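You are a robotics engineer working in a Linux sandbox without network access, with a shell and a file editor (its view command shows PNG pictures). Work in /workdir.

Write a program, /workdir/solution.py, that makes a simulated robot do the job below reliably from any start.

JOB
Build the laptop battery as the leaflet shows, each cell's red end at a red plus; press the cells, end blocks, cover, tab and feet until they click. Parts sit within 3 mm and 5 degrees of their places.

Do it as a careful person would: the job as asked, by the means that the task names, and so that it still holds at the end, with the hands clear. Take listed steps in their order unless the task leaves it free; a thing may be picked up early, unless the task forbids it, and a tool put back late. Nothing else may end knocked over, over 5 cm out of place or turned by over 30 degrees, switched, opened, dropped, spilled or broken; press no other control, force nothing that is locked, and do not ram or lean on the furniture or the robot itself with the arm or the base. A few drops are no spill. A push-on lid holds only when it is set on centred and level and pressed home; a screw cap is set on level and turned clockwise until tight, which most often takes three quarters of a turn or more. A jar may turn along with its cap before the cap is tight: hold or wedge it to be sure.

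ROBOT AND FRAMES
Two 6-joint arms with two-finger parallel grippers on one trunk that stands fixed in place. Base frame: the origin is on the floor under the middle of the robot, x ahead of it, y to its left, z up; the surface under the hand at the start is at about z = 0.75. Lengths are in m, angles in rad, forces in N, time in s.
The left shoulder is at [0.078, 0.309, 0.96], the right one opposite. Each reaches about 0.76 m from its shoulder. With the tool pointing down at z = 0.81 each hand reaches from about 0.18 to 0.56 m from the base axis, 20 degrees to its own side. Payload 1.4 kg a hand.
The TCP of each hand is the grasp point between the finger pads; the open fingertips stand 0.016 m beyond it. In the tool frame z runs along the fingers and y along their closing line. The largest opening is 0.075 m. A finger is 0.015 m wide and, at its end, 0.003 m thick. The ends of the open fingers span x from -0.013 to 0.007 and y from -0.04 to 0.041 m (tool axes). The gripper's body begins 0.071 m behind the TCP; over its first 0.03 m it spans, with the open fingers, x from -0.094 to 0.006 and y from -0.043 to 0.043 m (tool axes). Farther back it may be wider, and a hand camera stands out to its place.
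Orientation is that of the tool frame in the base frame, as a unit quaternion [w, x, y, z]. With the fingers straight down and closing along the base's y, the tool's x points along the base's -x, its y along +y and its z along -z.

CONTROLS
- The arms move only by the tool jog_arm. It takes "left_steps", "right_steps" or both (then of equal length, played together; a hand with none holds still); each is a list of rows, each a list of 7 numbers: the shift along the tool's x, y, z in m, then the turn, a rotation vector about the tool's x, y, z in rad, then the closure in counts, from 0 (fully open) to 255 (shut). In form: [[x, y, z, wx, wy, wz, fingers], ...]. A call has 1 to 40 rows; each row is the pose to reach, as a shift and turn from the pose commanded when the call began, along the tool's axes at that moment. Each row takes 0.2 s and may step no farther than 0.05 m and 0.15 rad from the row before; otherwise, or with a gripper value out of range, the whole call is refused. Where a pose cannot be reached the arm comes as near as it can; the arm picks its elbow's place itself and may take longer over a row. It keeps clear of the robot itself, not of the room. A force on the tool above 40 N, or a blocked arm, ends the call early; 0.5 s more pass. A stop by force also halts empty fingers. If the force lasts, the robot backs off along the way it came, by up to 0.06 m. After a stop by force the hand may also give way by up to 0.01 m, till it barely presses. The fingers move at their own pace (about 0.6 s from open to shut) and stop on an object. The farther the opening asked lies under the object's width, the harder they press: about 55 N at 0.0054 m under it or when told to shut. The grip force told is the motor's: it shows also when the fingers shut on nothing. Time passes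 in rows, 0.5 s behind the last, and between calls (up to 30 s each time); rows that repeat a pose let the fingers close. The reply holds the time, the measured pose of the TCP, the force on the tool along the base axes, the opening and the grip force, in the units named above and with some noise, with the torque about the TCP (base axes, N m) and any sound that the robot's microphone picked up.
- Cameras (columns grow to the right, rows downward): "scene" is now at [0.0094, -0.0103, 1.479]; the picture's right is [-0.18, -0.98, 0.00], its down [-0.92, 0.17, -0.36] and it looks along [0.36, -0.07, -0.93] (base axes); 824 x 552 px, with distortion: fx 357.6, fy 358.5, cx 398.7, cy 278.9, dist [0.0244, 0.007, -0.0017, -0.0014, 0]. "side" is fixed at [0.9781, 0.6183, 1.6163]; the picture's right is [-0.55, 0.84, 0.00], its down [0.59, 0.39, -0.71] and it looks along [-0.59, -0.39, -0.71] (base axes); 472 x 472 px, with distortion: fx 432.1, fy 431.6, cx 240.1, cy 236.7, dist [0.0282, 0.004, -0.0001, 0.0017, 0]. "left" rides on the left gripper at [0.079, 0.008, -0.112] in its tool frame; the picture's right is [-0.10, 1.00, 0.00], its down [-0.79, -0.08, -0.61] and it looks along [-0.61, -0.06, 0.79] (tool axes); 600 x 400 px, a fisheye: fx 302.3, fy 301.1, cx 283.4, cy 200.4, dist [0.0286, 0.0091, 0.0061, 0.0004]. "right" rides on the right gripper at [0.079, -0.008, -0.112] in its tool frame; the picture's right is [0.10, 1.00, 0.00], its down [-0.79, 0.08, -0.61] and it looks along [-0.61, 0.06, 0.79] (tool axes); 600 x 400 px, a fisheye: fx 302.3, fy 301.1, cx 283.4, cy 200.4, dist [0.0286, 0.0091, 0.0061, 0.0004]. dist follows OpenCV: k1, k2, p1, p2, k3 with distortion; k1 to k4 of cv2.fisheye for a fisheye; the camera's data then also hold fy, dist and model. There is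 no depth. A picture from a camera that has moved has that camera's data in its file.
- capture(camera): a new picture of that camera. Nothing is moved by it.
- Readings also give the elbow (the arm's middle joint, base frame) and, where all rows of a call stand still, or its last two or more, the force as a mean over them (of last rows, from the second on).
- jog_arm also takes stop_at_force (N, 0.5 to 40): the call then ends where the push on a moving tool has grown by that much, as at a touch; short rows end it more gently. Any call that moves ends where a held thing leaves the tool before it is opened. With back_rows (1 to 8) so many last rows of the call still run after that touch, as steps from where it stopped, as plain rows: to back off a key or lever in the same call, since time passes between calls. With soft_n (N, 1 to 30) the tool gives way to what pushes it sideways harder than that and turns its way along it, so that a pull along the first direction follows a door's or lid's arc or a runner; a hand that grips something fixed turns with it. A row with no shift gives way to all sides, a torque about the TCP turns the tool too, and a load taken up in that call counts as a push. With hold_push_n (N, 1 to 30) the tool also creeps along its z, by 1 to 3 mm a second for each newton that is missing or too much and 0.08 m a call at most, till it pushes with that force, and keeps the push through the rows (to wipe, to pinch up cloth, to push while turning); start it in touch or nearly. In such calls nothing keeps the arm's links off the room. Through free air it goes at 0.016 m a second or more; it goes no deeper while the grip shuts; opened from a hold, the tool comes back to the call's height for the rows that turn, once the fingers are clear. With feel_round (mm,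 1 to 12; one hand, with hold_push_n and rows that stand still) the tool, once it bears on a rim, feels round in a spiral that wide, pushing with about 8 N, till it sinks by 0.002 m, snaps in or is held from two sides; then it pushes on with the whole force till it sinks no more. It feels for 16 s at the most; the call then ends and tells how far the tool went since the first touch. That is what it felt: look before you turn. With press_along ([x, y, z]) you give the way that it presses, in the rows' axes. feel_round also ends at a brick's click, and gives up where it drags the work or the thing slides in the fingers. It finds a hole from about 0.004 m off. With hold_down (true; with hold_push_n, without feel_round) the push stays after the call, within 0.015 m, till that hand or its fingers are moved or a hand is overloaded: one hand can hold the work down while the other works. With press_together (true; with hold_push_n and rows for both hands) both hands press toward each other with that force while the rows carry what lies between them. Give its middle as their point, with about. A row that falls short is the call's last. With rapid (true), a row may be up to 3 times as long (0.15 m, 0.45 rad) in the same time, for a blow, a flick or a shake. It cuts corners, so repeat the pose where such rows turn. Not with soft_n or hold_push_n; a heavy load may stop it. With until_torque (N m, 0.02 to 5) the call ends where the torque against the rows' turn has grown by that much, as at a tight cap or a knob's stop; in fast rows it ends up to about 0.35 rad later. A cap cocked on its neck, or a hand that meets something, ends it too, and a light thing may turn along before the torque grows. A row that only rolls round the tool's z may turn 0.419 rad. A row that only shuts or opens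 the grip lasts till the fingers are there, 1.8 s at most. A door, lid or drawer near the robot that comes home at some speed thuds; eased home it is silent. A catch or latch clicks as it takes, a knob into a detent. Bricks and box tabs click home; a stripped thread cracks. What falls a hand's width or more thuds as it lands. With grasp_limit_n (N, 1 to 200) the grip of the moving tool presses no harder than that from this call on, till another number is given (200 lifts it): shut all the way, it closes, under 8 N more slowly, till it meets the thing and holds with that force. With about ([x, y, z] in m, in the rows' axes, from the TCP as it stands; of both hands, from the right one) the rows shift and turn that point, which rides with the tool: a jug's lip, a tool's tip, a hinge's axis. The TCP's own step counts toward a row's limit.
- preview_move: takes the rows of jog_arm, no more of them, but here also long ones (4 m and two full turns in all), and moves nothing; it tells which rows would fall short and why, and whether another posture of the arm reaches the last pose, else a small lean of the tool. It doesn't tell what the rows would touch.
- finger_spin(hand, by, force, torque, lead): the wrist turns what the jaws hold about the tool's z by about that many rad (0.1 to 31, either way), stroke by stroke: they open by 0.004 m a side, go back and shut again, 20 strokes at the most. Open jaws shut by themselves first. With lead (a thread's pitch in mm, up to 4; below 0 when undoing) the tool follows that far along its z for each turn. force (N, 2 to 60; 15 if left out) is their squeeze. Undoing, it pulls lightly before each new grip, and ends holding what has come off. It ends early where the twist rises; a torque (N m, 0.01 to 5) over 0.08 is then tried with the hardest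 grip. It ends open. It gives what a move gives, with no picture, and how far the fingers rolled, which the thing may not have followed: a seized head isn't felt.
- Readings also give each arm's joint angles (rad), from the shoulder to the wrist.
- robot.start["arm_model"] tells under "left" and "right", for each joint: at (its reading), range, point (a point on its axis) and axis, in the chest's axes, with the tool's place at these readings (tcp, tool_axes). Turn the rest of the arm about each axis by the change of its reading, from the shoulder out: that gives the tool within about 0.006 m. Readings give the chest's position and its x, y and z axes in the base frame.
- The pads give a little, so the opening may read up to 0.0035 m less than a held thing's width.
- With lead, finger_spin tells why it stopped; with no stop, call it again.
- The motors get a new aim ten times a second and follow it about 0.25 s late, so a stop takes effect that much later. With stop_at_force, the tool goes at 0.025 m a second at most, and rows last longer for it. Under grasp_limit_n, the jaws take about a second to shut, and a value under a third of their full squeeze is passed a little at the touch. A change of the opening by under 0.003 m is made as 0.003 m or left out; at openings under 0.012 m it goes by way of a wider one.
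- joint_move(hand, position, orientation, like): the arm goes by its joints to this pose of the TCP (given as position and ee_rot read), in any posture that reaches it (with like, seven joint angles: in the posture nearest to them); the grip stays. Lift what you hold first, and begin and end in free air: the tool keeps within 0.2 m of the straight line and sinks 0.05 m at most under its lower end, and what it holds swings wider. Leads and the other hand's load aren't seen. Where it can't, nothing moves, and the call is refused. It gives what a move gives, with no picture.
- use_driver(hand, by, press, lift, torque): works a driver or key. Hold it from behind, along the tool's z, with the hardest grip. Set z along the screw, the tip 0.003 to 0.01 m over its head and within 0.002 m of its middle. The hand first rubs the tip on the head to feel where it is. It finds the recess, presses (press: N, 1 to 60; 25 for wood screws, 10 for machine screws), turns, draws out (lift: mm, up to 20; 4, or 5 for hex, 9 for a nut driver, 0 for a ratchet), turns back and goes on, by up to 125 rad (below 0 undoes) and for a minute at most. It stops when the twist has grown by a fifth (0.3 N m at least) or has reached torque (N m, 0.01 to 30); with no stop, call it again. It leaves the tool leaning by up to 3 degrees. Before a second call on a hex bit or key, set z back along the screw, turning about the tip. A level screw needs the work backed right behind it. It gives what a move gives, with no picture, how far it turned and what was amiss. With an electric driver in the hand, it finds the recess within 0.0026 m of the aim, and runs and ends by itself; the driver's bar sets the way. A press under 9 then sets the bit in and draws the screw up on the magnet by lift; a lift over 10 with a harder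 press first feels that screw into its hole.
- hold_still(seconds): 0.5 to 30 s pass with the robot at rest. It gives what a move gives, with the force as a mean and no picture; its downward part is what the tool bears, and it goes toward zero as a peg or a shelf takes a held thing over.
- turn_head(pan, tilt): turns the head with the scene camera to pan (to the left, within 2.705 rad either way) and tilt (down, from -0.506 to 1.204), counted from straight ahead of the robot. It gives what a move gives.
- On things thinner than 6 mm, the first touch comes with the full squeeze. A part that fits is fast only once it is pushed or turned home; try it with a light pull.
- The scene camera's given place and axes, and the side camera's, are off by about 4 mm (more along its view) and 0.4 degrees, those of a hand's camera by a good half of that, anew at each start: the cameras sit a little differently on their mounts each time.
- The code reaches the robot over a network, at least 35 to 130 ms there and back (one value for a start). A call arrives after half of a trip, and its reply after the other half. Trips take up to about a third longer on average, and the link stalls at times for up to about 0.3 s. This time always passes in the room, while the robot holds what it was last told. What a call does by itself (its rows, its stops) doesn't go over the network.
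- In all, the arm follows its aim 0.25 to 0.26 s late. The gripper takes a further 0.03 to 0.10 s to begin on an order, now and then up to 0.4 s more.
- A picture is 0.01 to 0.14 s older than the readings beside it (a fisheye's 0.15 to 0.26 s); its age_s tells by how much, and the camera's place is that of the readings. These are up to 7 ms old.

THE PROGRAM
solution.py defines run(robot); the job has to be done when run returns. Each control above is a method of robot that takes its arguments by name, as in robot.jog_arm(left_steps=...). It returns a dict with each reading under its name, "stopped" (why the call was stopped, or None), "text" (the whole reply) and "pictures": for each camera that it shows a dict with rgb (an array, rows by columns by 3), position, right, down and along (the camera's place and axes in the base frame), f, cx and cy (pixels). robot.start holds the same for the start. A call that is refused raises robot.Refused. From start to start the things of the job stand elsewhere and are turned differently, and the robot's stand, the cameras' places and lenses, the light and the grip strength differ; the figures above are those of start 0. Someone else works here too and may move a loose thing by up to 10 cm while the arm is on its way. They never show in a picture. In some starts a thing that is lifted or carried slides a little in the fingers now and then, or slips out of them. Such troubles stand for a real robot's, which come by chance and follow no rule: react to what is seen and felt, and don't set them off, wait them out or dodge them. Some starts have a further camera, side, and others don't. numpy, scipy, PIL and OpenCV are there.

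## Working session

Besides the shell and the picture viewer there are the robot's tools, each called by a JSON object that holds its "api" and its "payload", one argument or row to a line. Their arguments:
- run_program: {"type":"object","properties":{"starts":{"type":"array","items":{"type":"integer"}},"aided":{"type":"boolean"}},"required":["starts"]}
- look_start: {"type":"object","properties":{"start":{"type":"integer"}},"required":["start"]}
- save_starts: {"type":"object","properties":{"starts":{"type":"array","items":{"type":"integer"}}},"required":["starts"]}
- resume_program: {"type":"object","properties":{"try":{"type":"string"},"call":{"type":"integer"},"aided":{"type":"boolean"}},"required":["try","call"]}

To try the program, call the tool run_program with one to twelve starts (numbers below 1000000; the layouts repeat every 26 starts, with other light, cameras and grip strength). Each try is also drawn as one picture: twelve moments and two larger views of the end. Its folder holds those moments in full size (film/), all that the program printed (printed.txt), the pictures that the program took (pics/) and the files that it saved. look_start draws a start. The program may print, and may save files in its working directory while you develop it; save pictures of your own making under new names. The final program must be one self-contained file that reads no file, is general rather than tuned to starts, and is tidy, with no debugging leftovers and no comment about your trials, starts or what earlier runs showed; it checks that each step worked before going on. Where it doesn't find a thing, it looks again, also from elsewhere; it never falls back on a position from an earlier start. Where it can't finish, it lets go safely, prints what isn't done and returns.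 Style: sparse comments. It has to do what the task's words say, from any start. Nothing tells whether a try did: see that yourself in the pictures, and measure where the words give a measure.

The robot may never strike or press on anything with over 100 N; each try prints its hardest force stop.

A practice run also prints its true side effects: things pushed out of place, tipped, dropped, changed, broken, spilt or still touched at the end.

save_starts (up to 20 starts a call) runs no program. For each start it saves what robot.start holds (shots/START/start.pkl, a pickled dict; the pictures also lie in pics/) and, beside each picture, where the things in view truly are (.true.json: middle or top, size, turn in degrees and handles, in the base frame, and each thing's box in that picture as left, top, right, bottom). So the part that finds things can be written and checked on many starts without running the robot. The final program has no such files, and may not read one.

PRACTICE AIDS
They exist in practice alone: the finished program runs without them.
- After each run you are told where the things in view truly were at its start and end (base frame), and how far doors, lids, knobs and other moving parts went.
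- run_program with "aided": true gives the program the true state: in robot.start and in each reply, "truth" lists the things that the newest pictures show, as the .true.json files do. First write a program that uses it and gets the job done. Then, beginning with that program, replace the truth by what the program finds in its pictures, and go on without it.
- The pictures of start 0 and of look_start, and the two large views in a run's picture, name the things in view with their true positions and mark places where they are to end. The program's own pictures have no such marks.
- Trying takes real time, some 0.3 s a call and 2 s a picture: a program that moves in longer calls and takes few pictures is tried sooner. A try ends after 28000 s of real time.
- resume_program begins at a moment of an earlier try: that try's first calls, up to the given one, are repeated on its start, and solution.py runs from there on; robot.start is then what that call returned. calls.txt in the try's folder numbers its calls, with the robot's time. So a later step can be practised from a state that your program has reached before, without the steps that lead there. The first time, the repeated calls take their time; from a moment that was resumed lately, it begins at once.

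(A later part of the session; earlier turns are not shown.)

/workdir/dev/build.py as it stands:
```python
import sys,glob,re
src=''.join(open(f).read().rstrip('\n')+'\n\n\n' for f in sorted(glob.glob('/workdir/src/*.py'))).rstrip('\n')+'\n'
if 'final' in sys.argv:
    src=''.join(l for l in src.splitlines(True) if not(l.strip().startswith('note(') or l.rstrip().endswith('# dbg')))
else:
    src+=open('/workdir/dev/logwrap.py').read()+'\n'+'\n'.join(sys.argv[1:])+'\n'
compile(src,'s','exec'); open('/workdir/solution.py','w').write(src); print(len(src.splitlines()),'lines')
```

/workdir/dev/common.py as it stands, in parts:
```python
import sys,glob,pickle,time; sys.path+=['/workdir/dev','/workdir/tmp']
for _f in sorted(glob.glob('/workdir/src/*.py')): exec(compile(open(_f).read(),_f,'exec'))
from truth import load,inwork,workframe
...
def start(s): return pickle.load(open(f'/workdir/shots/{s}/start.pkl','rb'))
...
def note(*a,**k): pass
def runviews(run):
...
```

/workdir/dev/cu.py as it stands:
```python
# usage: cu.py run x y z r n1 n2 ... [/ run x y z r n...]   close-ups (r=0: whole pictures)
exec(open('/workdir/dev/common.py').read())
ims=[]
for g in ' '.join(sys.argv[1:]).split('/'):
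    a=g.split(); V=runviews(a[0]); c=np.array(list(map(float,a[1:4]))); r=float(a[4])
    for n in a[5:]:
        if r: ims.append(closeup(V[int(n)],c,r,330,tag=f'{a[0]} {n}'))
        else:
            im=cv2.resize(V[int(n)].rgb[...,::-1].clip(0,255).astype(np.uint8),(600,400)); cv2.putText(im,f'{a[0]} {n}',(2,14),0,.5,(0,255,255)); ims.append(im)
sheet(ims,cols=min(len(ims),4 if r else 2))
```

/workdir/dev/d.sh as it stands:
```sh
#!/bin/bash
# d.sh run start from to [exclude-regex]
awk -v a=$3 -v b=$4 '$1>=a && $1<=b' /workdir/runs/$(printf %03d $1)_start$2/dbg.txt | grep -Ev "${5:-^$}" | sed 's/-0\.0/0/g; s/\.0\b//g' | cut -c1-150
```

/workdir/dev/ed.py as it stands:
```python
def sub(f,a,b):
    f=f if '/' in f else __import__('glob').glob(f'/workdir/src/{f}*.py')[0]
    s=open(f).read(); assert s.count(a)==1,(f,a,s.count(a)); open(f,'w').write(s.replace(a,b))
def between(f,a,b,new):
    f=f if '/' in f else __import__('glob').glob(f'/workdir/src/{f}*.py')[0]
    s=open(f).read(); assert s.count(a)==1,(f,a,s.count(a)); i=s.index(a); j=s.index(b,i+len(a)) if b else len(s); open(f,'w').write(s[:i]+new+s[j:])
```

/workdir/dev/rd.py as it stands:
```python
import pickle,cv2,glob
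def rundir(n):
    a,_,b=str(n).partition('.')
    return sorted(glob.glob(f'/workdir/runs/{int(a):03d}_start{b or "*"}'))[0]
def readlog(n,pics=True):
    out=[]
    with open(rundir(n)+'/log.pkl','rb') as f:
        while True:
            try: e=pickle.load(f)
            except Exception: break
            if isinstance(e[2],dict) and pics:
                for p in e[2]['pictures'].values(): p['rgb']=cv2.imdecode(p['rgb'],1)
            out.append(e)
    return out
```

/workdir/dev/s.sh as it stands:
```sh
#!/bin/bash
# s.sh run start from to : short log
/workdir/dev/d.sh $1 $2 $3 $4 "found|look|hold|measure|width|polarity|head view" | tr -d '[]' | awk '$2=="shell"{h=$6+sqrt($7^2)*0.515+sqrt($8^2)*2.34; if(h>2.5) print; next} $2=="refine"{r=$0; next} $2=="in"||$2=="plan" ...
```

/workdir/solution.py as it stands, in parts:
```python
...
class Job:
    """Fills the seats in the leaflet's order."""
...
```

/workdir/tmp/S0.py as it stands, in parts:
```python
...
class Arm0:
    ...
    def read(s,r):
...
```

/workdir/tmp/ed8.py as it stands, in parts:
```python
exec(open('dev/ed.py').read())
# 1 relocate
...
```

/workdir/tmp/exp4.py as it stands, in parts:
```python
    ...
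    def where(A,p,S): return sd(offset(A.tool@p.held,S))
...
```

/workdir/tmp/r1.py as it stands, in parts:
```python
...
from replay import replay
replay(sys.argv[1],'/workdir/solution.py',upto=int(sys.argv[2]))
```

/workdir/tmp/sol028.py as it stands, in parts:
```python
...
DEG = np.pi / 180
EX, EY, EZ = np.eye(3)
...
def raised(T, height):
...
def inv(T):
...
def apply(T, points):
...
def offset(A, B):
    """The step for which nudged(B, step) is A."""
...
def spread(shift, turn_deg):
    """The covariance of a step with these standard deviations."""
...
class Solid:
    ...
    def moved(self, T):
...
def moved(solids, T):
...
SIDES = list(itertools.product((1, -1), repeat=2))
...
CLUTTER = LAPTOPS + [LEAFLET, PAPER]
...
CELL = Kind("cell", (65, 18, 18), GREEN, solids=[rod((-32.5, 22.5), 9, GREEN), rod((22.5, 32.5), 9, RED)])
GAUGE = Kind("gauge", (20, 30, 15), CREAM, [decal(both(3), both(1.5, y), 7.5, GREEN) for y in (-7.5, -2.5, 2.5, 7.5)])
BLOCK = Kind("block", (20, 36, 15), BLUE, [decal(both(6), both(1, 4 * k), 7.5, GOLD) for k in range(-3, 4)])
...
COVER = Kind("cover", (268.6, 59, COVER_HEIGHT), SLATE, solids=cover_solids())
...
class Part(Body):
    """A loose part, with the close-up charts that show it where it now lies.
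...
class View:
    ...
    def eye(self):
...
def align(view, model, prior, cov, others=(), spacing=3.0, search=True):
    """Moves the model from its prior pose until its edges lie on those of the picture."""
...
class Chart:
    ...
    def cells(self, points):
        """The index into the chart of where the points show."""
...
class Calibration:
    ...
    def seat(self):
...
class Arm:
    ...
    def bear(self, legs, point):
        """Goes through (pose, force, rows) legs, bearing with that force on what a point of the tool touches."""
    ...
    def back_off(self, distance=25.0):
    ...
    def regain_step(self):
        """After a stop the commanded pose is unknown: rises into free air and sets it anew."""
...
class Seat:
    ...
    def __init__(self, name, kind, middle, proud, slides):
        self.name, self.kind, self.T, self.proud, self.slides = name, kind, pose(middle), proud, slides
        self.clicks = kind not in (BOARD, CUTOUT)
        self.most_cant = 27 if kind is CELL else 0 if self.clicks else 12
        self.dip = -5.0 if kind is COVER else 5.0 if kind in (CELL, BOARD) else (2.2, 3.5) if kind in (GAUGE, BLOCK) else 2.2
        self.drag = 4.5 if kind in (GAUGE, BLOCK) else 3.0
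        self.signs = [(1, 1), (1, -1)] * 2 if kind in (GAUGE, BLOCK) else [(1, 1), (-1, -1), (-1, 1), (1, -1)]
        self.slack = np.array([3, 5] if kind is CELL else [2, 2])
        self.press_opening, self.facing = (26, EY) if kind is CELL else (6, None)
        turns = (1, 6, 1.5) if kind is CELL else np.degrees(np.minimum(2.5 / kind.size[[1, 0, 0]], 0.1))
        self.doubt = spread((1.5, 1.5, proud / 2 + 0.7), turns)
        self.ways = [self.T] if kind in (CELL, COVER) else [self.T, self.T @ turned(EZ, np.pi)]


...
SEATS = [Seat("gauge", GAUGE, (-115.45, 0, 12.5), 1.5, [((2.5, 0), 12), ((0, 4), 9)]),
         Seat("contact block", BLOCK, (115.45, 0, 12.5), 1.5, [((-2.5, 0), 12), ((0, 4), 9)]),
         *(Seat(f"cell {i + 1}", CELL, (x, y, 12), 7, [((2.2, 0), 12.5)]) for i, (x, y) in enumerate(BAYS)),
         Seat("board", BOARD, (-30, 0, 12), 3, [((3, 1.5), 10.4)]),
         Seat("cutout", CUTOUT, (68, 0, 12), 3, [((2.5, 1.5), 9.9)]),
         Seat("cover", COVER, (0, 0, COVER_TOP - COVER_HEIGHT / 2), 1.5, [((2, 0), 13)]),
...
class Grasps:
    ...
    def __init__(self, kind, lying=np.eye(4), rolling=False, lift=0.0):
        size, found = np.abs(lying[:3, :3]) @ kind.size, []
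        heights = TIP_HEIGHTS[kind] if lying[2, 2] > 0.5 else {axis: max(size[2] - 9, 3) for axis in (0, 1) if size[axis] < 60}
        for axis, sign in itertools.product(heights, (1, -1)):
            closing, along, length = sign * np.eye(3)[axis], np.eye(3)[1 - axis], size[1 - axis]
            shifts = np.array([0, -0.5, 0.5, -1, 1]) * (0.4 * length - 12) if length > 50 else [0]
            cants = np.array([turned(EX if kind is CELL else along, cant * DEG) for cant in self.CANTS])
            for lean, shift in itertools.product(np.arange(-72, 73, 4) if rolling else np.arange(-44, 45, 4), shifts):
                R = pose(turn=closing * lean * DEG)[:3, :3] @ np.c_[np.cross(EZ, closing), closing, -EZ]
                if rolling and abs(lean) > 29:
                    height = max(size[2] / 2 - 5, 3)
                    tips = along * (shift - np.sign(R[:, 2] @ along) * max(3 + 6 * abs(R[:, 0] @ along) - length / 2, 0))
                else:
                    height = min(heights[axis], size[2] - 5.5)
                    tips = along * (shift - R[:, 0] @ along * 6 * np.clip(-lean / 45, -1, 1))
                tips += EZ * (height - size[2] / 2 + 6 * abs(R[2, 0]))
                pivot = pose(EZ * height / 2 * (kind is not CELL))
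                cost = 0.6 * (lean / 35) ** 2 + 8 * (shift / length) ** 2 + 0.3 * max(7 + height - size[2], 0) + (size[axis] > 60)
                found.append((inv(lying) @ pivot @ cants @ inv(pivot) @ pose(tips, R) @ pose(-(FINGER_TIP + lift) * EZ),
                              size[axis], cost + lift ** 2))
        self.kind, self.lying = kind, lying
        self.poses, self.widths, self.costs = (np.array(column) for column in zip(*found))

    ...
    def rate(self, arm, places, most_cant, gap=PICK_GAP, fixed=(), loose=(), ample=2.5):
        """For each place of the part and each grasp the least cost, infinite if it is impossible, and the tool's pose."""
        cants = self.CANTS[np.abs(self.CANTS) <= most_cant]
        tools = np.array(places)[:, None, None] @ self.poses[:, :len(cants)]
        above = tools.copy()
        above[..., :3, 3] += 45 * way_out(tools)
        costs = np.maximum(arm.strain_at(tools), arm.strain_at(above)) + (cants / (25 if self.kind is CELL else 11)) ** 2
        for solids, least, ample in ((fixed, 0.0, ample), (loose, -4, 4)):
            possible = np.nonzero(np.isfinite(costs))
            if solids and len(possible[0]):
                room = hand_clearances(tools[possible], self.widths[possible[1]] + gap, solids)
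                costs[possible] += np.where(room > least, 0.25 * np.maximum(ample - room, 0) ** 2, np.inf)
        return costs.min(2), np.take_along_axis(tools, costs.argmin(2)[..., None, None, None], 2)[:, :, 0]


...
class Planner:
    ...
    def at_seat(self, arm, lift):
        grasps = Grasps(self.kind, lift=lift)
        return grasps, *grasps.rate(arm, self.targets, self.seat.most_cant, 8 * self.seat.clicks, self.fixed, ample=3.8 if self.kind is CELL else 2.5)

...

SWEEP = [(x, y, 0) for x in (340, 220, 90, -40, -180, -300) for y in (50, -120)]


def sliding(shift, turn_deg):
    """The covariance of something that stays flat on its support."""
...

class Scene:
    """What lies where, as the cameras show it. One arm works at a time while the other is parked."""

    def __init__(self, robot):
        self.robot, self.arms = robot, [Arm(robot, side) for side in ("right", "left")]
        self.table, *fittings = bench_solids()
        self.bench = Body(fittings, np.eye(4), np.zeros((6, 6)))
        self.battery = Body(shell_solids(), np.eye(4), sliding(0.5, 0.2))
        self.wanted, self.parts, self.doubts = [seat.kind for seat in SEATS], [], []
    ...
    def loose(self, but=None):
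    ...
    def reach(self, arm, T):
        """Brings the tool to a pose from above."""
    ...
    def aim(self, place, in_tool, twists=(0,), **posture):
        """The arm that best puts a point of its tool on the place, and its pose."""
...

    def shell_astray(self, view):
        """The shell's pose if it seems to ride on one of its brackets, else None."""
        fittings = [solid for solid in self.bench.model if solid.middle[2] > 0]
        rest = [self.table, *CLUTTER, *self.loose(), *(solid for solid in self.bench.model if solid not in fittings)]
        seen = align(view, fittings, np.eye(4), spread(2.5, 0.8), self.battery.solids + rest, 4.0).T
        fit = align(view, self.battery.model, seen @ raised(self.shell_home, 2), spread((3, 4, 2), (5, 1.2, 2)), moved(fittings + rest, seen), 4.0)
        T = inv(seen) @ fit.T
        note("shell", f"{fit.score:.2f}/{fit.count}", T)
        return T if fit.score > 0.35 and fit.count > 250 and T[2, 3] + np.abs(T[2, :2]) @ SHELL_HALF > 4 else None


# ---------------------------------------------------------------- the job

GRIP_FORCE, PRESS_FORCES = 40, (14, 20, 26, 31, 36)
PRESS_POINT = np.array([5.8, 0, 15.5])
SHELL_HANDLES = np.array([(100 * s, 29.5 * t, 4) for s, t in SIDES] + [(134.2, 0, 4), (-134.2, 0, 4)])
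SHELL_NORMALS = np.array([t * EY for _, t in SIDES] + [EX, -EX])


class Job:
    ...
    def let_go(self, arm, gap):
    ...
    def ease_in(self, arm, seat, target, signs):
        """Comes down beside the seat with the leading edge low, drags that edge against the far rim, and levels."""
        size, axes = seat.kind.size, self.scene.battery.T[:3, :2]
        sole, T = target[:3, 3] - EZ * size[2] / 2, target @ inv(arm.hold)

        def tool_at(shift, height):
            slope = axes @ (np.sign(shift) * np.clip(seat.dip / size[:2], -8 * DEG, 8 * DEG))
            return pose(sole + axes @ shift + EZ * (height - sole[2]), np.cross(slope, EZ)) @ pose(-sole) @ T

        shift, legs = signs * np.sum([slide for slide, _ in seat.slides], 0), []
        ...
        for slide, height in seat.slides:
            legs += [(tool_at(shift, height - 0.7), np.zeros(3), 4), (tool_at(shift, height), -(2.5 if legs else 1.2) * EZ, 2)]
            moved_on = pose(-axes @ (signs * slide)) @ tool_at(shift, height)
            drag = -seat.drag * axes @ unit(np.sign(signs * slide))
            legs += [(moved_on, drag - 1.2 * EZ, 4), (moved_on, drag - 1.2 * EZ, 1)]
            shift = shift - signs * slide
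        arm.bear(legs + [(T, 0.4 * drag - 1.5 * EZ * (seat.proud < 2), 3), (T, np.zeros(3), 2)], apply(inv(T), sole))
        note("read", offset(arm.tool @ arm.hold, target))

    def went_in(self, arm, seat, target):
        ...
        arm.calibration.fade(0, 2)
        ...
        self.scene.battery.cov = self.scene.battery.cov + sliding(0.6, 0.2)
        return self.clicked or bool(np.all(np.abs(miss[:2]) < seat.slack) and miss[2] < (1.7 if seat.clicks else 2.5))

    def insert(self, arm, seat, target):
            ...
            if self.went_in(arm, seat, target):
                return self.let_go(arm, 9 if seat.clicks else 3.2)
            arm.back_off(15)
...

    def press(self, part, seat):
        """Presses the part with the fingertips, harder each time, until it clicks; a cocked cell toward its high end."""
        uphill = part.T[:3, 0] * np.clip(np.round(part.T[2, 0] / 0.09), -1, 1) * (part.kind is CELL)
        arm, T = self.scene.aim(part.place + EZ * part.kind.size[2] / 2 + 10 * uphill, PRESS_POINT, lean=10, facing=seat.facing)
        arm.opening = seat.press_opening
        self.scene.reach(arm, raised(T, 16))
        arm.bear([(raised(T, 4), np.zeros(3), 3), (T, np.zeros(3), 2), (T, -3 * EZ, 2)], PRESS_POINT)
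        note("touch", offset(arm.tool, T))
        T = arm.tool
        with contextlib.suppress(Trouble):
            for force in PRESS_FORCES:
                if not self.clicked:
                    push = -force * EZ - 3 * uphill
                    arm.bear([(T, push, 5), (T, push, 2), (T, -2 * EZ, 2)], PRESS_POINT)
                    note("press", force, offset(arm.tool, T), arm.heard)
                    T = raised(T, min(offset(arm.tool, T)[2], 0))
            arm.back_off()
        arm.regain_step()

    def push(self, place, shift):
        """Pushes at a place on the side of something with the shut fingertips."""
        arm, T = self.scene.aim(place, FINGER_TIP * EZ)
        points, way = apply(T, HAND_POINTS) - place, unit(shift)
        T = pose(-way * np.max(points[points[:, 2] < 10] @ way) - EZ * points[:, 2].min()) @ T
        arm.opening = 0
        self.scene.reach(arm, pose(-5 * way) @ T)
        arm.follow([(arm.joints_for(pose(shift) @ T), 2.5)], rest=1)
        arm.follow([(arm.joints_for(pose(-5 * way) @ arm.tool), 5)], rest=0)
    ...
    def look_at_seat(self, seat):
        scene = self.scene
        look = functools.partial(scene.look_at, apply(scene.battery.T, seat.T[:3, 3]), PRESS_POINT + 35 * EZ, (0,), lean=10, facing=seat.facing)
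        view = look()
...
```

```bash
cd /workdir
for s in 6 9; do echo "== $s"; grep -E "plan|eased| read " runs/028_start$s/dbg.txt | head -14 | tr -d '[]' | sed 's/eased in/ea/' | awk '$2=="ea"{print $1,$3,$4,"|",$5,$6,$7,$8,$9,$10,"T",$18,$19,$20,$21,$22; next} {print}' | cut -c1-120; done; echo == 37; dev/d.sh 028 37 1 45 "found" | tr -d '[]' | cut -c1-125
```

```text
== 6
33 plan right 4.19 False take 377.6 -46.5 13.4 179.7 19.6 -95.8 leave 177.5 -116.4 23.4 -180.0 20.0 -150.0 
50 plan left 1.53 True take 173.0 -121.3 22.0 179.9 44.0 -150.1 leave -122.1 0.2 28.5 -180.0 44.0 179.9 
68 read -0.5 -1.3 -0.3 -0.3 0.1 0.1 
69 1.0 1.0 | 0.1 -0.7 0.0 -0.3 0.5 0.3 T -116.0 -0.7 14.0 y-180 t1
83 plan right 0.84 True take 228.1 -123.0 26.2 -180.0 27.8 -10.1 leave 114.9 -4.7 32.8 180.0 28.0 -90.0 
96 read 1.4 -1.2 3.7 -0.3 -0.5 -0.2 
97 1.0 1.0 | 1.3 -1.8 4.1 -0.6 -0.6 0.0 T 115.8 -1.9 18.0 y0 t1
104 read 0.5 -2.6 2.9 -0.4 -0.0 0.1 
105 1.0 1.0 | 0.7 -1.9 4.0 -0.5 -0.1 0.1 T 116.7 -3.0 18.0 y0 t1
112 read 0.4 -1.6 3.4 -0.5 -0.1 0.0 
113 1.0 1.0 | 0.4 -1.5 3.7 -0.7 -0.2 0.0 T 115.7 -2.9 18.0 y0 t1
119 read 0.1 -1.7 3.6 -0.1 0.1 0.1 
120 1.0 1.0 | 0.4 -1.7 3.9 -0.3 -0.0 0.0 T 116.7 -3.0 18.0 y0 t1
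133 plan right 0.85 True take 222.5 -120.1 26.2 180.0 28.0 -149.9 leave 116.3 -4.7 32.8 180.0 28.0 -90.0 
== 9
22 plan right 1.27 True take 381.3 -49.2 15.5 -179.9 39.5 -88.3 leave -115.5 -6.0 32.0 180.0 40.0 -90.1 
37 read -0.0 -2.3 3.2 -0.0 -0.4 0.1 
38 1.0 1.0 | -1.0 -1.9 3.9 -0.5 -0.3 0.1 T -117.0 -2.0 18.0 y-1 t1
45 read -0.5 -1.8 3.2 0.1 -0.2 0.1 
46 1.0 1.0 | -0.7 -1.7 3.8 -0.5 -0.1 -0.1 T -117.0 -1.0 18.0 y-1 t1
53 read -0.5 -2.3 3.7 0.1 -0.1 0.1 
54 1.0 1.0 | -0.7 -2.1 3.8 -1.5 -0.1 0.1 T -117.0 -2.0 18.0 y-1 t2
61 read -0.4 -1.9 3.4 -0.0 -0.1 0.2 
62 1.0 1.0 | -0.7 -1.7 3.8 -1.0 -0.1 0.1 T -117.0 -2.0 18.0 y-1 t1
75 plan right 1.28 True take 274.9 -14.4 25.4 -179.8 39.8 -30.1 leave -115.9 -6.5 31.9 180.0 40.0 -90.1 
88 read -0.6 -1.5 2.2 0.2 -0.2 0.2 
89 1.0 1.0 | -0.6 -1.3 2.3 -1.5 -0.1 0.0 T -116.0 0.0 16.0 y0 t2
96 read 0.6 -1.3 2.3 0.2 -0.2 0.2 
97 1.0 1.0 | -0.6 -1.2 2.2 -0.2 -0.0 0.1 T -116.0 0.0 16.0 y0 t0
== 37dev/d.sh: line 3: printf: 028: invalid octal number
awk: fatal: cannot open file `/workdir/runs/002_start37/dbg.txt' for reading: No such file or directory
```

```bash
cd /workdir; dev/d.sh 28 37 1 75 "found|width|polar" | tr -d '[]' | cut -c1-118
```

```text
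4 head view 0.58 
7 RELOCATE 0.45/752 0.73/690 0.72/778 0.73/776 -3.6 -3.1 3.8 -3.5 -0.4 0.2 
7 look l 0.70/426 0.76/362 -3.6 -3.1 3.7 -3.5 -0.4 0.2 
9 look l 0.69/281 0.75/360 -0.2 -0.1 -0.3 -0.1 0 0 
11 look l 0.64/302 0.84/986 0.6 0 -0.3 0 0.2 -0.1 
16 look r 0.68/184 0.74/363 3.7 -1.8 4.6 1 0.7 0.6 
18 look r 0.85/173 0.72/376 0.4 0.3 -0.3 0.1 0 0.3 
20 look r 0.74/150 0.83/987 -0.4 -0.3 -0.2 0.1 -0.3 0.1 
20 ===== gauge 
22 look r 0.74/431 0.72/200 1.8 -0.9 -1.1 -0.2 -0.2 0 
22 measure gauge 0.59 True 155.3 -168.9 0 41.8 -90 0 TRUE 262.3 -56.4 7 y116 t0
22 refine gauge 0.50/88 True 154.9 -168.9 -0.1 90.7 -88.2 -49 TRUE 262.3 -56.4 7 y116 t0
24 look r 0.68/263 0.77/84 0.8 -0.3 -0.4 -0.1 -0.1 0.1 
24 measure gauge 0.26 False 155.3 -169 0 42.7 -90 0 TRUE 262.3 -56.4 7 y116 t0
24 TROUBLE the gauge is not where it was 
30 look l 0.74/307 0.80/822 -0.4 -0.1 0 0 0.1 0.1 
30 shell 0.80/809 -0.4 -0.3 0.2 -0.4 0 -0.1 
35 look r 0.81/160 0.80/523 -1.7 -0.3 0.2 0 0.3 0 
35 measure gauge 1.25 True 262.1 -56.1 7.5 0 0 -64.3 TRUE 262.3 -56.4 7 y116 t0
35 refine gauge 0.80/190 True 262 -56 7.4 -0.2 0.1 -64.5 TRUE 262.3 -56.4 7 y116 t0
35 plan right 3.50 False take 262.3 -56.5 22.6 179.8 4.1 -64.6 leave 179.5 -115.3 22.7 180 4 -150 
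38 look r 0.73/189 0.68/276 0.8 0.2 0.2 0.1 0 0 
38 refine gauge 0.79/215 True 262.2 -55.9 7.3 -0.2 0.1 -64.4 TRUE 262.3 -56.4 7 y116 t0
39 landed -0.6 0.3 0.2 0.2 0.2 0.2 
41 look r 0.71/182 0.72/225 0.1 -0.3 0.1 0 0 0.1 
41 hold 0.75/164 0.1 0 0.3 0 -0.1 0.1 29.20 
46 look r 0.59/214 0.81/456 0.1 0.1 0.5 0.1 -0.1 -0.1 
46 hold 0.56/179 0.1 0 0 0 0.3 0 29.20 
46 hold 0.56/179 0 0 0.1 0 0.4 -0.1 29.20 
47 set down -0.6 1.2 11.9 0.4 0 0.1 
52 look r 0.70/302 0.70/307 0.4 0.9 0.2 0.2 -0.1 0 
52 measure gauge 0.94 True 176.9 -120.6 7.5 0 0 -137.6 TRUE 178.4 -117.9 17 y27 t41
52 refine gauge 0.42/171 True 177.1 -121.6 7.4 -0.2 0 -139.9 TRUE 178.4 -117.9 17 y27 t41
52 plan left 1.21 True take 173 -125.1 22.7 179.8 36 -140 leave -120.8 0.1 29.3 -180 36 180 
58 look l 0.63/262 0.58/227 -1.8 1.5 -3.4 0.1 0.5 -0.1 
58 refine gauge 0.05/206 False 175.3 -121.6 7.3 -0.3 0.2 -141.2 TRUE 178.4 -117.9 17 y27 t41
58 TROUBLE the gauge is not under the fingers 
61 look l 0.74/291 0.79/819 -0.6 0.2 -1.3 0 0.1 0 
61 shell 0.79/818 -0.4 -0.4 0.2 -0.5 0 -0.1 
66 look r 0.57/311 0.71/305 -0.4 -1 -0.1 -0.1 0 0 
66 measure gauge 0.94 True 174.7 -117.1 7.5 0 0 40.8 TRUE 178.4 -117.9 17 y27 t41
66 refine gauge 0.37/194 True 174.3 -116.9 7.5 0.1 0 40.3 TRUE 178.4 -117.9 17 y27 t41
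66 plan left 1.22 True take 170.2 -120.4 22.8 179.9 36 -139.7 leave -120.9 0.1 29.3 -180 36 179.9 
72 look l 0.69/225 0.60/247 0.5 -0.1 -0.1 0.2 0 0 
72 refine gauge 0.05/206 False 176.4 -118.5 7.5 0.2 0.1 40.8 TRUE 178.4 -117.9 17 y27 t41
73 landed 2 0.8 6.8 0.2 -0.8 0.2 
75 landed 0.6 -0.3 6.6 -0.1 -0.4 0.1 
```

```bash
cd /workdir
n=$(grep -n "===== cell 1" runs/028_start45/dbg.txt | head -1 | sed 's/.*:\([0-9]*\) .*/\1/'); dev/s.sh 28 45 $n $((n+150)) | grep -v " read " | cut -c1-112 | head -60
```

```text
73 ===== cell 1 
75 refine cell 0.71/187 -182.9 -39.5 8.8 -0.1 -0.5 -0.6 TRUE -181.9 -41 9 y0 t2
75 plan right 2.41 True -170 -42.2 20.9 -164.7 38.5 9.2 > -55.4 14.4 31 -164.5 39 9.8 
79 landed -0.1 3 3.7 0.7 0.3 -0.2 
81 landed -0.9 0.3 2.9 0.3 0.1 0 
83 landed -1.4 -0.9 -0.1 -0.1 0.2 0 
93 eased in 1 1 -1.9 0.7 -2.3 -0.3 0.8 0.2  -70.4 18 16.7 11.7 0.8 0.2 TRUE -69.3 17.1 17 y0 t1
99 RELOCATE 0.29/1062 0.36/969 0.42/1237 0.50/1128 1.6 10.9 -6 3.4 -0.5 -3.7 
99 shell 0.66/877 -3.7 -5.4 1.5 -0.3 -0.6 2.3 
99 refine cell 0.46/176 -69 18.4 17.6 0 0.6 0 TRUE -71 3.8 21 y4 t3
99 in seat -0.2 1.2 5.6 0 0.6 0 
101 touch 0.5 -1.7 -4 -0.5 0 0.1 
102 press 14 1.9 2.7 -17.7 -0.1 0.5 -0.1 snap' 
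103 ===== cell 2 
106 RELOCATE 0.06/551 0.36/504 0.47/471 0.47/472 -0.1 -10.8 7.8 -2.1 0.1 4.4 
106 refine cell 0.67/172 -183 18.5 8.6 0 -0.6 -0.7 TRUE -182 17.3 9 y0 t2
106 plan right 5.41 True -163.1 14.3 20.4 -156 36.9 14.5 > 20.3 15.9 31.2 -172.2 39.7 5 
110 landed -0.8 0.2 2.2 -0.1 0.4 0 
112 landed 0.3 0.9 3.5 0 -0.1 -0.3 
114 landed -5.4 2.7 3.3 1 0.8 0.1 
116 landed -4 -0.6 2.6 0.6 0.5 0.5 
117 TROUBLE something is in the way of the right hand 
120 RELOCATE 0.22/1391 0.62/1442 0.63/1393 0.64/1392 3.6 11.6 -5.4 1.7 -1 -6.2 
122 RELOCATE 0.09/510 0.27/398 0.54/392 0.54/392 -2.4 -11.1 11.1 0.4 0.6 5 
122 refine cell 0.64/176 -182.8 18.5 8.6 0 -0.5 -1.1 TRUE -182 17.3 9 y0 t2
122 plan right 5.22 True -162.9 14.2 20.4 -156 37 14 > 20.3 14.4 31.1 -172.2 39.7 6.4 
125 RELOCATE 0.09/701 0.40/860 0.45/743 0.45/740 5.8 16.2 -7.7 1.4 -1 -4.4 
125 TROUBLE the cell is not under the fingers 
128 RELOCATE 0.18/1439 0.44/1291 0.61/1331 0.61/1330 -3.4 -8 -1 -1 0.6 -0.5 
130 RELOCATE 0.11/506 0.45/461 0.52/421 0.53/420 -1.4 -8 7.3 0 -0.4 4.9 
130 refine cell 0.64/173 -182.7 18.6 8.6 0 -0.5 -1 TRUE -182 17.3 9 y0 t2
130 plan right 5.32 True -162.8 14.2 20.4 -156 37 14.2 > 20.3 14.4 31.1 -172.2 39.7 6.4 
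133 RELOCATE 0.08/718 0.14/778 0.42/769 0.45/735 5.7 16.6 -7.3 1.3 -1 -4.4 
134 landed 1.8 1.7 0.4 0.3 0 -0.3 
136 landed -2 0.5 5.3 0.3 0.4 -0.1 
138 landed -2.6 -0.1 0.3 0.2 -0.1 -0.2 
141 TROUBLE the grasp of the cell failed 
144 RELOCATE 0.17/1451 0.63/1294 0.62/1311 0.62/1305 -3.5 -7.8 -1.1 -1 0.5 -0.5 
146 RELOCATE 0.12/563 0.42/511 0.48/475 0.48/473 -1.7 -8.6 7.2 -0.1 -0.2 4.8 
146 refine cell 0.62/174 -182.8 18.6 8.6 -0.1 -0.4 -1.1 TRUE -182 17.3 9 y0 t2
146 plan right 5.41 True -162.9 14.2 20.3 -156 37.1 14 > 20.3 14.4 31.1 -172.2 39.7 6.4 
149 RELOCATE 0.08/694 0.17/726 0.23/866 0.45/724 6.3 16.3 -7.1 0.6 -0.9 -4.3 
149 TROUBLE the cell is not under the fingers 
152 RELOCATE 0.18/1398 0.63/1321 0.62/1335 0.62/1330 -3.1 -7.4 -1.2 -0.7 0.3 -0.6 
154 RELOCATE 0.12/527 0.42/509 0.50/450 0.49/447 -1.5 -8.7 7.3 -0.1 -0.2 4.8 
154 refine cell 0.67/174 -182.8 18.6 8.6 0 -0.5 -1.1 TRUE -182 17.3 9 y0 t2
154 plan right 5.40 True -162.9 14.2 20.4 -156 37 14.1 > 20.4 14.4 31.1 -172.2 39.7 6.4 
157 RELOCATE 0.08/698 0.16/952 0.45/723 0.44/747 5.8 16.2 -7.4 1.1 -1.1 -4.3 
158 landed 1.5 2 0.3 0.3 0.1 -0.1 
160 landed -1.1 -2.1 -2.4 -0.5 -0.3 -0.1 
162 landed -2.5 -3.6 -1.3 -0.5 -0.1 0.4 
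164 landed -2.4 -1.8 -0.3 -0.1 -0.1 0 
167 TROUBLE the grasp of the cell failed 
170 RELOCATE 0.51/1333 0.61/1363 0.62/1360 0.61/1354 -3.1 -6.7 -0.9 -0.8 0.3 -0.5 
172 RELOCATE 0.05/540 0.29/528 0.35/460 0.49/453 -1.5 -9.3 7.2 -0.1 -0.1 4.8 
172 refine cell 0.66/169 -182.8 18.6 8.6 -0.1 -0.5 -1.1 TRUE -182 17.3 9 y0 t2
172 plan right 5.43 True -162.9 14.3 20.4 -156 37 14 > 20.4 14.4 31.1 -172.2 39.7 6.4 
176 landed 0.2 0.3 2 -0.3 0.1 -0.2 
178 landed 0.1 -0.9 3.1 0 0 0 
180 landed -2.4 -3.3 4.4 -0.1 0.2 0.2 
```

```bash
cd /workdir; python3 dev/calls.py 28.45 91 100 | cut -c1-170; python3 dev/cu.py 28.45 -69 10 12 60 90 93 99
```

```text
91 jog_arm r 6 t 173.4 p [620.4 -53.9 813.3] F [-14.0, -4.3, 0.1] w 16.8 g 33.2 
92 jog_arm r 16 t 177.2 p [623.6 -50.2 799.1] F [4.4, 1.3, 2.3] w 16.8 g 32.6 
93 capture 
94 jog_arm r 1 t 178.6 p [623.4 -49.2 799.7] F [-1.1, -0.4, 2.0] w 16.8 g 32.2 
95 jog_arm r 2 t 179.8 p [627.1 -49.4 801.4] F [1.2, 0.7, -0.1] w 26.9 g 0.3 
96 jog_arm r 4 t 181.2 p [620.2 -48.5 821. ] F [11.1, 3.4, -3.9] w 26.9 g 0.1 
97 jog_arm r 1 t 182.5 p [622.6 -51.5 835.4] F [-0.6, -0.4, -3.8] w 74.4 g 0.0 
98 jog_arm r 20 t 187.1 p [597.9 -32.2 825.7] F [9.1, 4.8, -1.1] w 74.4 g 0.1 
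99 capture 
100 jog_arm r 4 t 189.4 p [611.  -32.9 838.3] F [0.5, 1.1, -2.7] w 26.4 g 0.0 
```

View /workdir/tmp/o1.png

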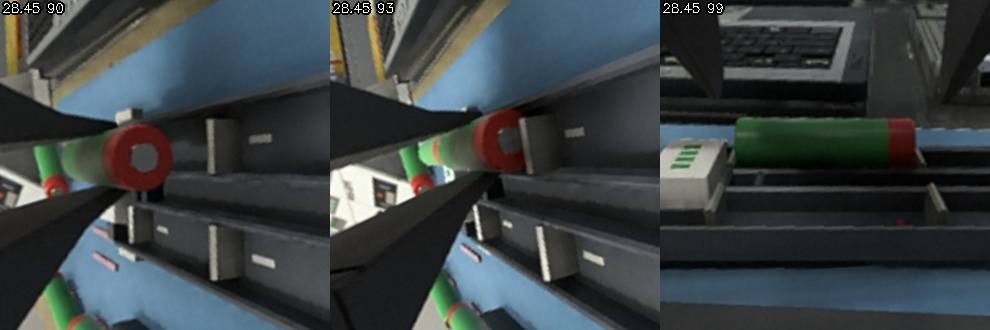

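```bash
cd /workdir
cat > tmp/ed9.py <<'E'
exec(open('dev/ed.py').read())
sub('70',"(2.2, 3.5) if kind","(2.2, 3.0) if kind")
sub('70',"""        self.drag = 4.5 if kind in (GAUGE, BLOCK) else 3.0
""","""        self.drag = 4.0 if kind in (GAUGE, BLOCK, CELL) else 3.0
        self.weight = 3.0 if kind in (GAUGE, BLOCK) else 0.5 if kind is CELL else 1.5 * self.clicks
""")
sub('70'," + (size[axis] > 60)\n","\n")
sub('70',"np.maximum(ample - room, 0) ** 2","np.maximum(np.resize(ample, len(self.widths))[possible[1]] - room, 0) ** 2")
sub('70',"""        return grasps, *grasps.rate(arm, self.targets, self.seat.most_cant, 8 * self.seat.clicks, self.fixed, ample=3.8 if self.kind is CELL else 2.5)""",
"""        ample = np.where(grasps.widths > 60, 0.5, 6) if self.kind is CELL else 2.5  # fingers beside a cell catch the shell's walls
        return grasps, *grasps.rate(arm, self.targets, self.seat.most_cant, 8 * self.seat.clicks, self.fixed, ample=ample)""")
sub('90',"""            legs += [(tool_at(shift, height - 0.7), np.zeros(3), 4),""","""            legs += [(tool_at(shift, height - 0.3), np.zeros(3), 4),""")
sub('90',"""(moved_on, drag - 1.2 * EZ, 1)]""","""(moved_on, drag - 0.5 * EZ, 1)]""")
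sub('90',"""        arm.bear(legs + [(T, 0.4 * drag - 1.5 * EZ * (seat.proud < 2), 3), (T, np.zeros(3), 2)], apply(inv(T), sole))
""","""        legs += [(moved_on, 0.3 * drag - seat.weight * EZ, 2), (T, 0.3 * drag - seat.weight * EZ, 5), (T, np.zeros(3), 2)]
        arm.bear(legs, apply(inv(T), sole))
""")
sub('90',"""        return self.clicked or bool(np.all(np.abs(miss[:2]) < seat.slack) and miss[2] < (1.7 if seat.clicks else 2.5))
""","""        level = abs(miss[4]) < 3 * DEG or seat.kind is not CELL
        return self.clicked or bool(np.all(np.abs(miss[:2]) < seat.slack) and miss[2] < (1.7 if seat.kind in (CELL, COVER) else 2.7) and level)
""")
sub('90',"self.let_go(arm, 9 if seat.clicks else 3.2)","self.let_go(arm, 5 if arm.width > 62 else 9 if seat.clicks else 3.2)")
between('90',"    def press(self","    def push(",'''    def press(self, part, seat):
        """Presses the part with the fingertips, harder each time, until it clicks.

        A cell rolls away under an edge and tips over its middle: it takes the flat of two fingertips, well apart.
        """
        place, point, uphill = part.place + EZ * part.kind.size[2] / 2, PRESS_POINT, np.zeros(3)
        if part.kind is CELL:
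            uphill = part.T[:3, 0] * np.clip(np.round(part.T[2, 0] / 0.09), -1, 1)
            place, point = np.r_[(self.scene.battery.T @ seat.T)[:2, 3], part.place[2] + 0.8] + 10 * uphill, CELL_UNDER_TIPS
        arm, T = self.scene.aim(place, point, **seat.posture)
        down = -EZ - 0.7 * (part.kind is CELL) * T[:3, 2] * (1, 1, 0) / T[2, 2]
        arm.opening = 26 if part.kind is CELL else 6
        self.scene.reach(arm, raised(T, 16))
        arm.bear([(raised(T, 4), np.zeros(3), 3), (T, np.zeros(3), 2), (T, 3 * down, 2)], point)
        note("touch", offset(arm.tool, T), T)
        T = arm.tool
        with contextlib.suppress(Trouble):
            for force in PRESS_FORCES:
                if not self.clicked:
                    push = force * down - 3 * uphill
                    arm.bear([(T, push, 5), (T, push, 2), (T, 2 * down, 2)], point)
                    note("press", force, offset(arm.tool, T), arm.heard)
                    T = raised(T, min(offset(arm.tool, T)[2], 0))
            arm.back_off()
        arm.regain_step()

''')
sub('90',"PRESS_POINT = np.array([5.8, 0, 15.5])","PRESS_POINT, CELL_UNDER_TIPS = np.array([5.8, 0, 15.5]), np.array([1.5, 0, 24.7])")
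sub('90',"(0,), lean=10, facing=seat.facing)","(0,), **seat.posture)")
sub('70',"self.press_opening, self.facing = (26, EY) if kind is CELL else (6, None)",'self.posture = {"lean": 4, "facing": EY} if kind is CELL else {"lean": 10}')
E
python3 tmp/ed9.py; cat tmp/a1.py | head -30; grep -n "def loadviews" -A14 dev/common.py
```

```text
exec(open('/workdir/dev/common.py').read())
table,*fit_=bench_solids(); marks=[s for s in fit_ if s.colour in (CREAM,PINK)]; mat=[s for s in fit_ if s.colour not in (CREAM,PINK)]
for run in sys.argv[1:]:
    V=runviews(run); model=shell_solids(); done=None; out=[]
    for l in open(rundir(run)+'/dbg.txt'):
        w=l.split()
        if w[1]=='=====':
            if done: model=model+moved(done.kind.solids,done.T)
            done=[s for s in SEATS if s.name==' '.join(w[2:])][0]
        if w[1]=='hold': held=w[0]
        if w[1]=='shell' and w[0]!=globals().get('held') and len(out)<26:
            v=V[int(w[0])]; rest=[table]+CLUTTER+mat
            b=align(v,marks,np.eye(4),spread(3,1),model+rest,2.5)
            f=align(v,model,b.T@pose((0,0,1)),spread((3,3,2),(3,1,1)),moved(marks,b.T)+rest[:0],4.0)
            T=inv(b.T)@f.T
            out.append(f"{w[0]}:{b.score:.2f}/{b.count} {f.score:.2f} {T[0,3]:.1f},{T[1,3]:.1f},{T[2,3]:.1f}" if len(sys.argv)<3 or abs(T[:3,3]).max()>1.6 else '.')
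    print(run,' | '.join(out)); del V
30:def loadviews(run):
31-    out=[]
32-    with open(rundir(run)+'/views.pkl','rb') as f:
33-        while True:
34-            try: tag,d,extra=pickle.load(f)
35-            except Exception: break
36-            v=View.__new__(View); v.__dict__=d; v.rgb=v.rgb.astype(np.float32); out.append((tag,v,extra))
37-    return out
38-def closeup(v,c,r=30,n=200,tag='',solids=None):
39-    z=unit(c-v.eye); x=unit(EX-z*z[0]); y=np.cross(z,x); g=np.linspace(-r,r,n)
40-    im=cv2.remap(v.rgb,v.project(c+g[None,:,None]*x+g[:,None,None]*y).astype(np.float32),None,cv2.INTER_CUBIC)[...,::-1].clip(0,255).astype(np.uint8).copy()
41-    for s in solids or []:
42-        for e in s.edges_from(v.eye):
43-            d=e-v.eye; p=np.c_[d@x,d@y]/(d@z)[:,None]*norm(c-v.eye); p=((p/r+1)/2*(n-1)*16).round().astype(int); cv2.line(im,tuple(p[0]),tuple(p[1]),(255,0,255),1,cv2.LINE_AA,4)
44-    cv2.putText(im,tag,(2,12),0,.42,(0,0,0),3); cv2.putText(im,tag,(2,12),0,.42,(255,255,255)); return im
```

```bash
cd /workdir; python3 - <<'E'
exec(open('dev/ed.py').read())
between('80',"    def shell_astray(",None,'''    def shell_astray(self, view):
        """The shell's pose if it seems to ride on one of its brackets, else None."""
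        fittings = [solid for solid in self.bench.model if solid.middle[2] > 0]
        rest = [self.table, *CLUTTER, *self.loose(), *(solid for solid in self.bench.model if solid not in fittings)]
        bench = align_widely(view, fittings, np.eye(4), self.battery.solids + rest)
        shell = align_widely(view, self.battery.model, self.battery.T, fittings + rest)
        T = inv(bench.T) @ shell.T
        shifts = apply(T, SHELL_HANDLES) - apply(self.shell_home, SHELL_HANDLES)
        note("shell", *(f"{fit.score:.2f}/{fit.count}" for fit in (bench, shell)), T)
        sure = min(bench.score, shell.score) > 0.35 and bench.count > 40 and shell.count > 250
        return T if sure and np.any(np.abs(shifts) > (4, 4, 3.5)) else None
''')
sub('90',"""SHELL_HANDLES = np.array([(100 * s, 29.5 * t, 4) for s, t in SIDES] + [(134.2, 0, 4), (-134.2, 0, 4)])
SHELL_NORMALS = np.array([t * EY for _, t in SIDES] + [EX, -EX])
""","")
sub('80',"""for y in (50, -120)]
""","""for y in (50, -120)]
SHELL_HANDLES = np.array([(100 * s, 29.5 * t, 4) for s, t in SIDES] + [(134.2, 0, 4), (-134.2, 0, 4)])
SHELL_NORMALS = np.array([t * EY for _, t in SIDES] + [EX, -EX])
""")
sub('80',"""class Scene:""",'''def align_widely(view, model, T, others):
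    """The fit near the pose, unless one farther off is clearly better."""
    near = far = align(view, model, T, spread(1, 0.4), others)
    for size in (2, 1):
        far = align(view, model, far.T, spread((3, 4, 2), (3, 1, 1.5)) * size ** 2, others)
    return far if far.score > near.score + 0.05 else near


class Scene:''')
E
python3 dev/build.py; cat > tmp/a2.py <<'E'
exec(open('/workdir/dev/common.py').read())
class R0: start=start(0)
def note(*a,**k): global last; last=a
for run in sys.argv[2:]:
    V=runviews(run); S=Scene(R0); done=None; out=[]
    for l in open(rundir(run)+'/dbg.txt'):
        w=l.split()
        if w[1]=='=====':
            if done: S.battery.model=S.battery.model+moved(done.kind.solids,done.T)
            done=[s for s in SEATS if s.name==' '.join(w[2:])][0]
        if w[1]=='shell' and len(out)<int(sys.argv[1]):
            S.parts=[Part(done.kind,raised(done.T,done.proud))] if prev=='eased' else []
            T=S.shell_astray(V[int(w[0])]); U=last[3]
            out.append(f"{w[0]}{'!' if T is not None else '?'}{last[1]} {last[2]} {U[0,3]:.0f},{U[1,3]:.0f},{U[2,3]:.0f} y{U[1,0]/DEG:.0f} " if T is not None or abs(U[:3,3]).max()>2.5 else '.')
        if w[1] in('eased','TROUBLE'): prev=w[1]
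    print(run,''.join(out),flush=True); del V
E
python3 tmp/a2.py 9 28.45 26.11 & python3 tmp/a2.py 30 28.9 28.21 28.44 28.22 28.15; wait
```

```text
1972 lines
28.45 ..99?0.15/535 0.67/1249 12,-13,-1 y-2 120!0.43/95 0.72/1678 0,-7,-0 y4 .144!0.41/107 0.73/1554 -1,-7,1 y3 152!0.78/73 0.73/1531 -3,-13,3 y6 170!0.61/95 0.74/1562 1,-10,0 y6 197?0.28/158 0.74/1616 -8,7,-1 y-1 
26.11 .........
28.9 ..............471!0.47/256 0.69/1570 -1,-20,5 y-0 526!0.47/240 0.67/1382 -1,-18,4 y-0 580!0.47/252 0.67/1427 -0,-17,5 y-0 607!0.45/248 0.60/1198 -1,-18,5 y-0 618!0.49/248 0.54/1404 -1,-20,5 y0 620!0.48/181 0.60/1226 0,-21,6 y0 622?0.34/598 0.49/980 -13,-19,3 y0 638!0.45/257 0.55/1415 -0,-25,4 y0 653!0.46/260 0.54/1356 -0,-25,5 y0 675!0.52/258 0.56/1418 -0,-25,5 y0 685!0.53/262 0.55/1413 -0,-25,4 y0 
28.21 .....................
28.44 .................
28.22 ...................
28.15 .................460?0.73/46 0.90/23 -2,11,1 y-0 ....
```

```bash
cd /workdir; cat > dev/hot.py <<'E'
"""hot.py RUN.START N : solution.py = that run's solution, replayed to call N (a TROUBLE or ===== line), then swapped for the present src."""
import sys,glob
run,n=sys.argv[1],int(sys.argv[2])
new=''.join(open(f).read()+'\n\n' for f in sorted(glob.glob('/workdir/src/*.py')))
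old=open('/workdir/tmp/sol%03d.py'%int(run.split('.')[0])).read()
open('/workdir/solution.py','w').write(old+f'''
_REPLAY=({run!r},{n}); _NEW={new!r}; _EXTRA={chr(10).join(sys.argv[3:])!r}
def _swap(job):
    import ast,types; G=globals()
    def patch(o,f): o.__code__,o.__defaults__=f.__code__,f.__defaults__
    for node in ast.parse(_NEW).body:
        code=compile(ast.Module([node],[]),'new','exec'); L={{}}; exec(code,G,L) if not isinstance(node,(ast.Import,ast.ImportFrom)) else exec(code,G)
        for k,v in L.items():
            o=G.get(k)
            if isinstance(o,type):
                for a,f in vars(v).items():
                    if a in('__dict__','__weakref__') or getattr(f,'__closure__',None): continue
                    if isinstance(vars(o).get(a),types.FunctionType) and isinstance(f,types.FunctionType): patch(vars(o)[a],f)
                    else: setattr(o,a,f)
            elif k=='SEATS':
                for s,t in zip(o,v): s.__dict__.update(t.__dict__)
            elif not isinstance(o,Kind): G[k]=v
    G['job']=job; exec(_EXTRA,G)
_recover=Job.recover
def _rec(self):
    if _LOG.n>={n}: Job.recover=_recover; _swap(self)
    return _recover(self)
Job.recover=_rec
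''')
E
n=$(grep "===== left foot" runs/028_start30/dbg.txt | cut -d' ' -f1); dev/d.sh 28 30 $n 900 "look|shell|hold|width|landed|read|press|touch|refine|eased|seat" | tr -d '[]' | grep -v "found tab" | grep -v TROUBLE | cut -c1-105; grep -B7 "cannot reach" runs/028_start15/dbg.txt | tr -d '[]'| cut -c1-125
```

```text
519 ===== left foot 
524 measure foot 1.05 True 372.8 44.6 -4.5 0 0 126.5 TRUE 373.7 41 -5 y-57 t0
524 plan right 6.15 False take 365.3 37.8 8.9 172.3 38.8 -148.8 leave 39.9 -123.8 19 -180 40 -120 
542 set down 1.3 -3.3 -4.5 -0.8 -0.4 0.1 
548 measure foot 1.00 True 39.4 -127.8 5.5 0 0 151.7 TRUE 38.9 -128 5 y-29 t0
548 plan left 0.69 True take 38 -129.6 20.3 -179.3 15.1 -117.9 leave -82.9 -2.7 45.7 -180 16 -90 
575 ===== right foot 
577 measure foot 0.29 False 61 82.1 -2 -94.5 -90 0 TRUE 62.5 82.5 -2 y-4 t90
577 found foot -35.4 95 -4.5 0 0 -99.6 TRUE 62.5 82.5 -2 y-4 t90
581 measure foot 0.25 False -44.1 94.6 -4.5 0 0 -18.6 TRUE 62.5 82.5 -2 y-4 t90
586 head view 0.66 
586 found foot -184.2 -43.2 5.5 0 0 -81.9 TRUE -81.8 0 30 y-1 t0
589 measure foot -0.22 False -191.4 -40.6 5.5 0 0 -90.6 TRUE -81.8 0 30 y-1 t0
594 head view 0.67 
594 found foot -184.7 -43.2 5.5 0 0 -84 TRUE -81.8 0 30 y-1 t0
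597 measure foot -0.21 False -191.5 -40.6 5.5 0 0 89.9 TRUE -81.8 0 30 y-1 t0
616 found foot -15.7 77.5 2.6 35.1 -62.8 90 TRUE 62.5 82.5 -2 y-4 t90
621 measure foot 0.01 False -51.9 79 2.8 -105.3 -67.2 90 TRUE -81.8 0 30 y-1 t0
649 found foot 212 -45.8 8 -131.9 -90 0 TRUE 62.5 82.5 -2 y-4 t90
654 measure foot -1.25 False 208.8 -54.9 8 8.9 -90 0 TRUE 62.5 82.5 -2 y-4 t90
681 found foot 61.3 82.3 -2 81.7 -90 0 TRUE 62.5 82.5 -2 y-4 t90
683 measure foot 0.34 False 61.4 82.3 -2 -97.8 -90 0 TRUE 62.5 82.5 -2 y-4 t90
713 found foot 61.3 82.3 -2 81.9 -90 0 TRUE 62.5 82.5 -2 y-4 t90
715 measure foot 0.39 True 61.5 82.3 -2 -95.5 -90 0 TRUE 62.5 82.5 -2 y-4 t90
717 measure foot 0.61 True 61.3 82.3 -2 82 -90 0 TRUE 62.5 82.5 -2 y-4 t90
717 plan left 19.67 False take 57.1 69.7 10.3 -165.2 38.5 -89.8 leave 31.5 -115 20.5 180 40 180 
729 set down -2.5 -1 -1.6 -0.5 0.5 0.3 
735 measure foot 0.97 True 49.5 -116.7 8 -0.1 -90 0 TRUE 48.8 -117.1 8 y90 t90
737 measure foot 1.01 True 49.4 -116.9 8 0.2 -90 0 TRUE 48.8 -117.1 8 y90 t90
737 plan right 6.88 False take 62.2 -117.2 18.8 -179.7 45.7 0.1 leave 53.7 -115 21.4 180 -34.6 180 
753 set down 1.9 -0.5 0.1 -0.4 -0.1 -0.1 
759 measure foot 1.00 True 47 -115 5.5 0 0 -177.9 TRUE 46.1 -115.4 5 y0 t0
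759 plan right 0.70 True take 46.7 -120.1 19.8 -179 35.4 -88.3 leave 81.6 -5.4 45.4 -180 36 -90 
762 RELOCATE 0.60/845 0.65/661 0.69/826 0.69/830 -1.8 -6.2 1.1 0.2 -0.3 0 
771 RELOCATE 0.34/506 0.64/495 0.63/513 0.64/507 3.3 8.5 -2.5 0.2 0.3 0 
783 ===== tab 
785 measure tab 1.30 True 364.4 -84.6 -5 0 0 -120.5 TRUE 364.3 -87.5 -5 y58 t0
785 plan right 1.50 True take 370.3 -87.9 8.6 179.1 43.9 -32.2 leave -0.1 6.1 44.3 -180 44 -90 
332 look r 0.69/38 0.46/561 0.0 0.5 -0.0 0.1 0.1 0.0 
332 hold 0.34/110 -0.1 -0.1 -0.0 0.1 -0.4 0.1 7.80 
332 hold 0.34/108 -0.6 -0.1 0.7 0.1 -0.5 0.2 7.80 
332 eased in 1.0 1.0 -1.7 -2.3 -2.2 -0.6 0.4 -0.0  -32.4 -1.3 13.0 -11.4 -0.4 -180.0 TRUE -30.1 -1.2 13.0 y-180 t12
337 look r 0.62/83 0.61/405 0.2 0.3 -0.4 0.1 -0.0 0.1 
337 hold 0.42/138 -0.1 -0.1 0.0 0.1 0.1 -0.0 7.80 
337 hold 0.43/139 -0.4 -0.1 0.6 0.1 0.0 -0.0 7.80 
337 TROUBLE the right hand cannot reach 
```

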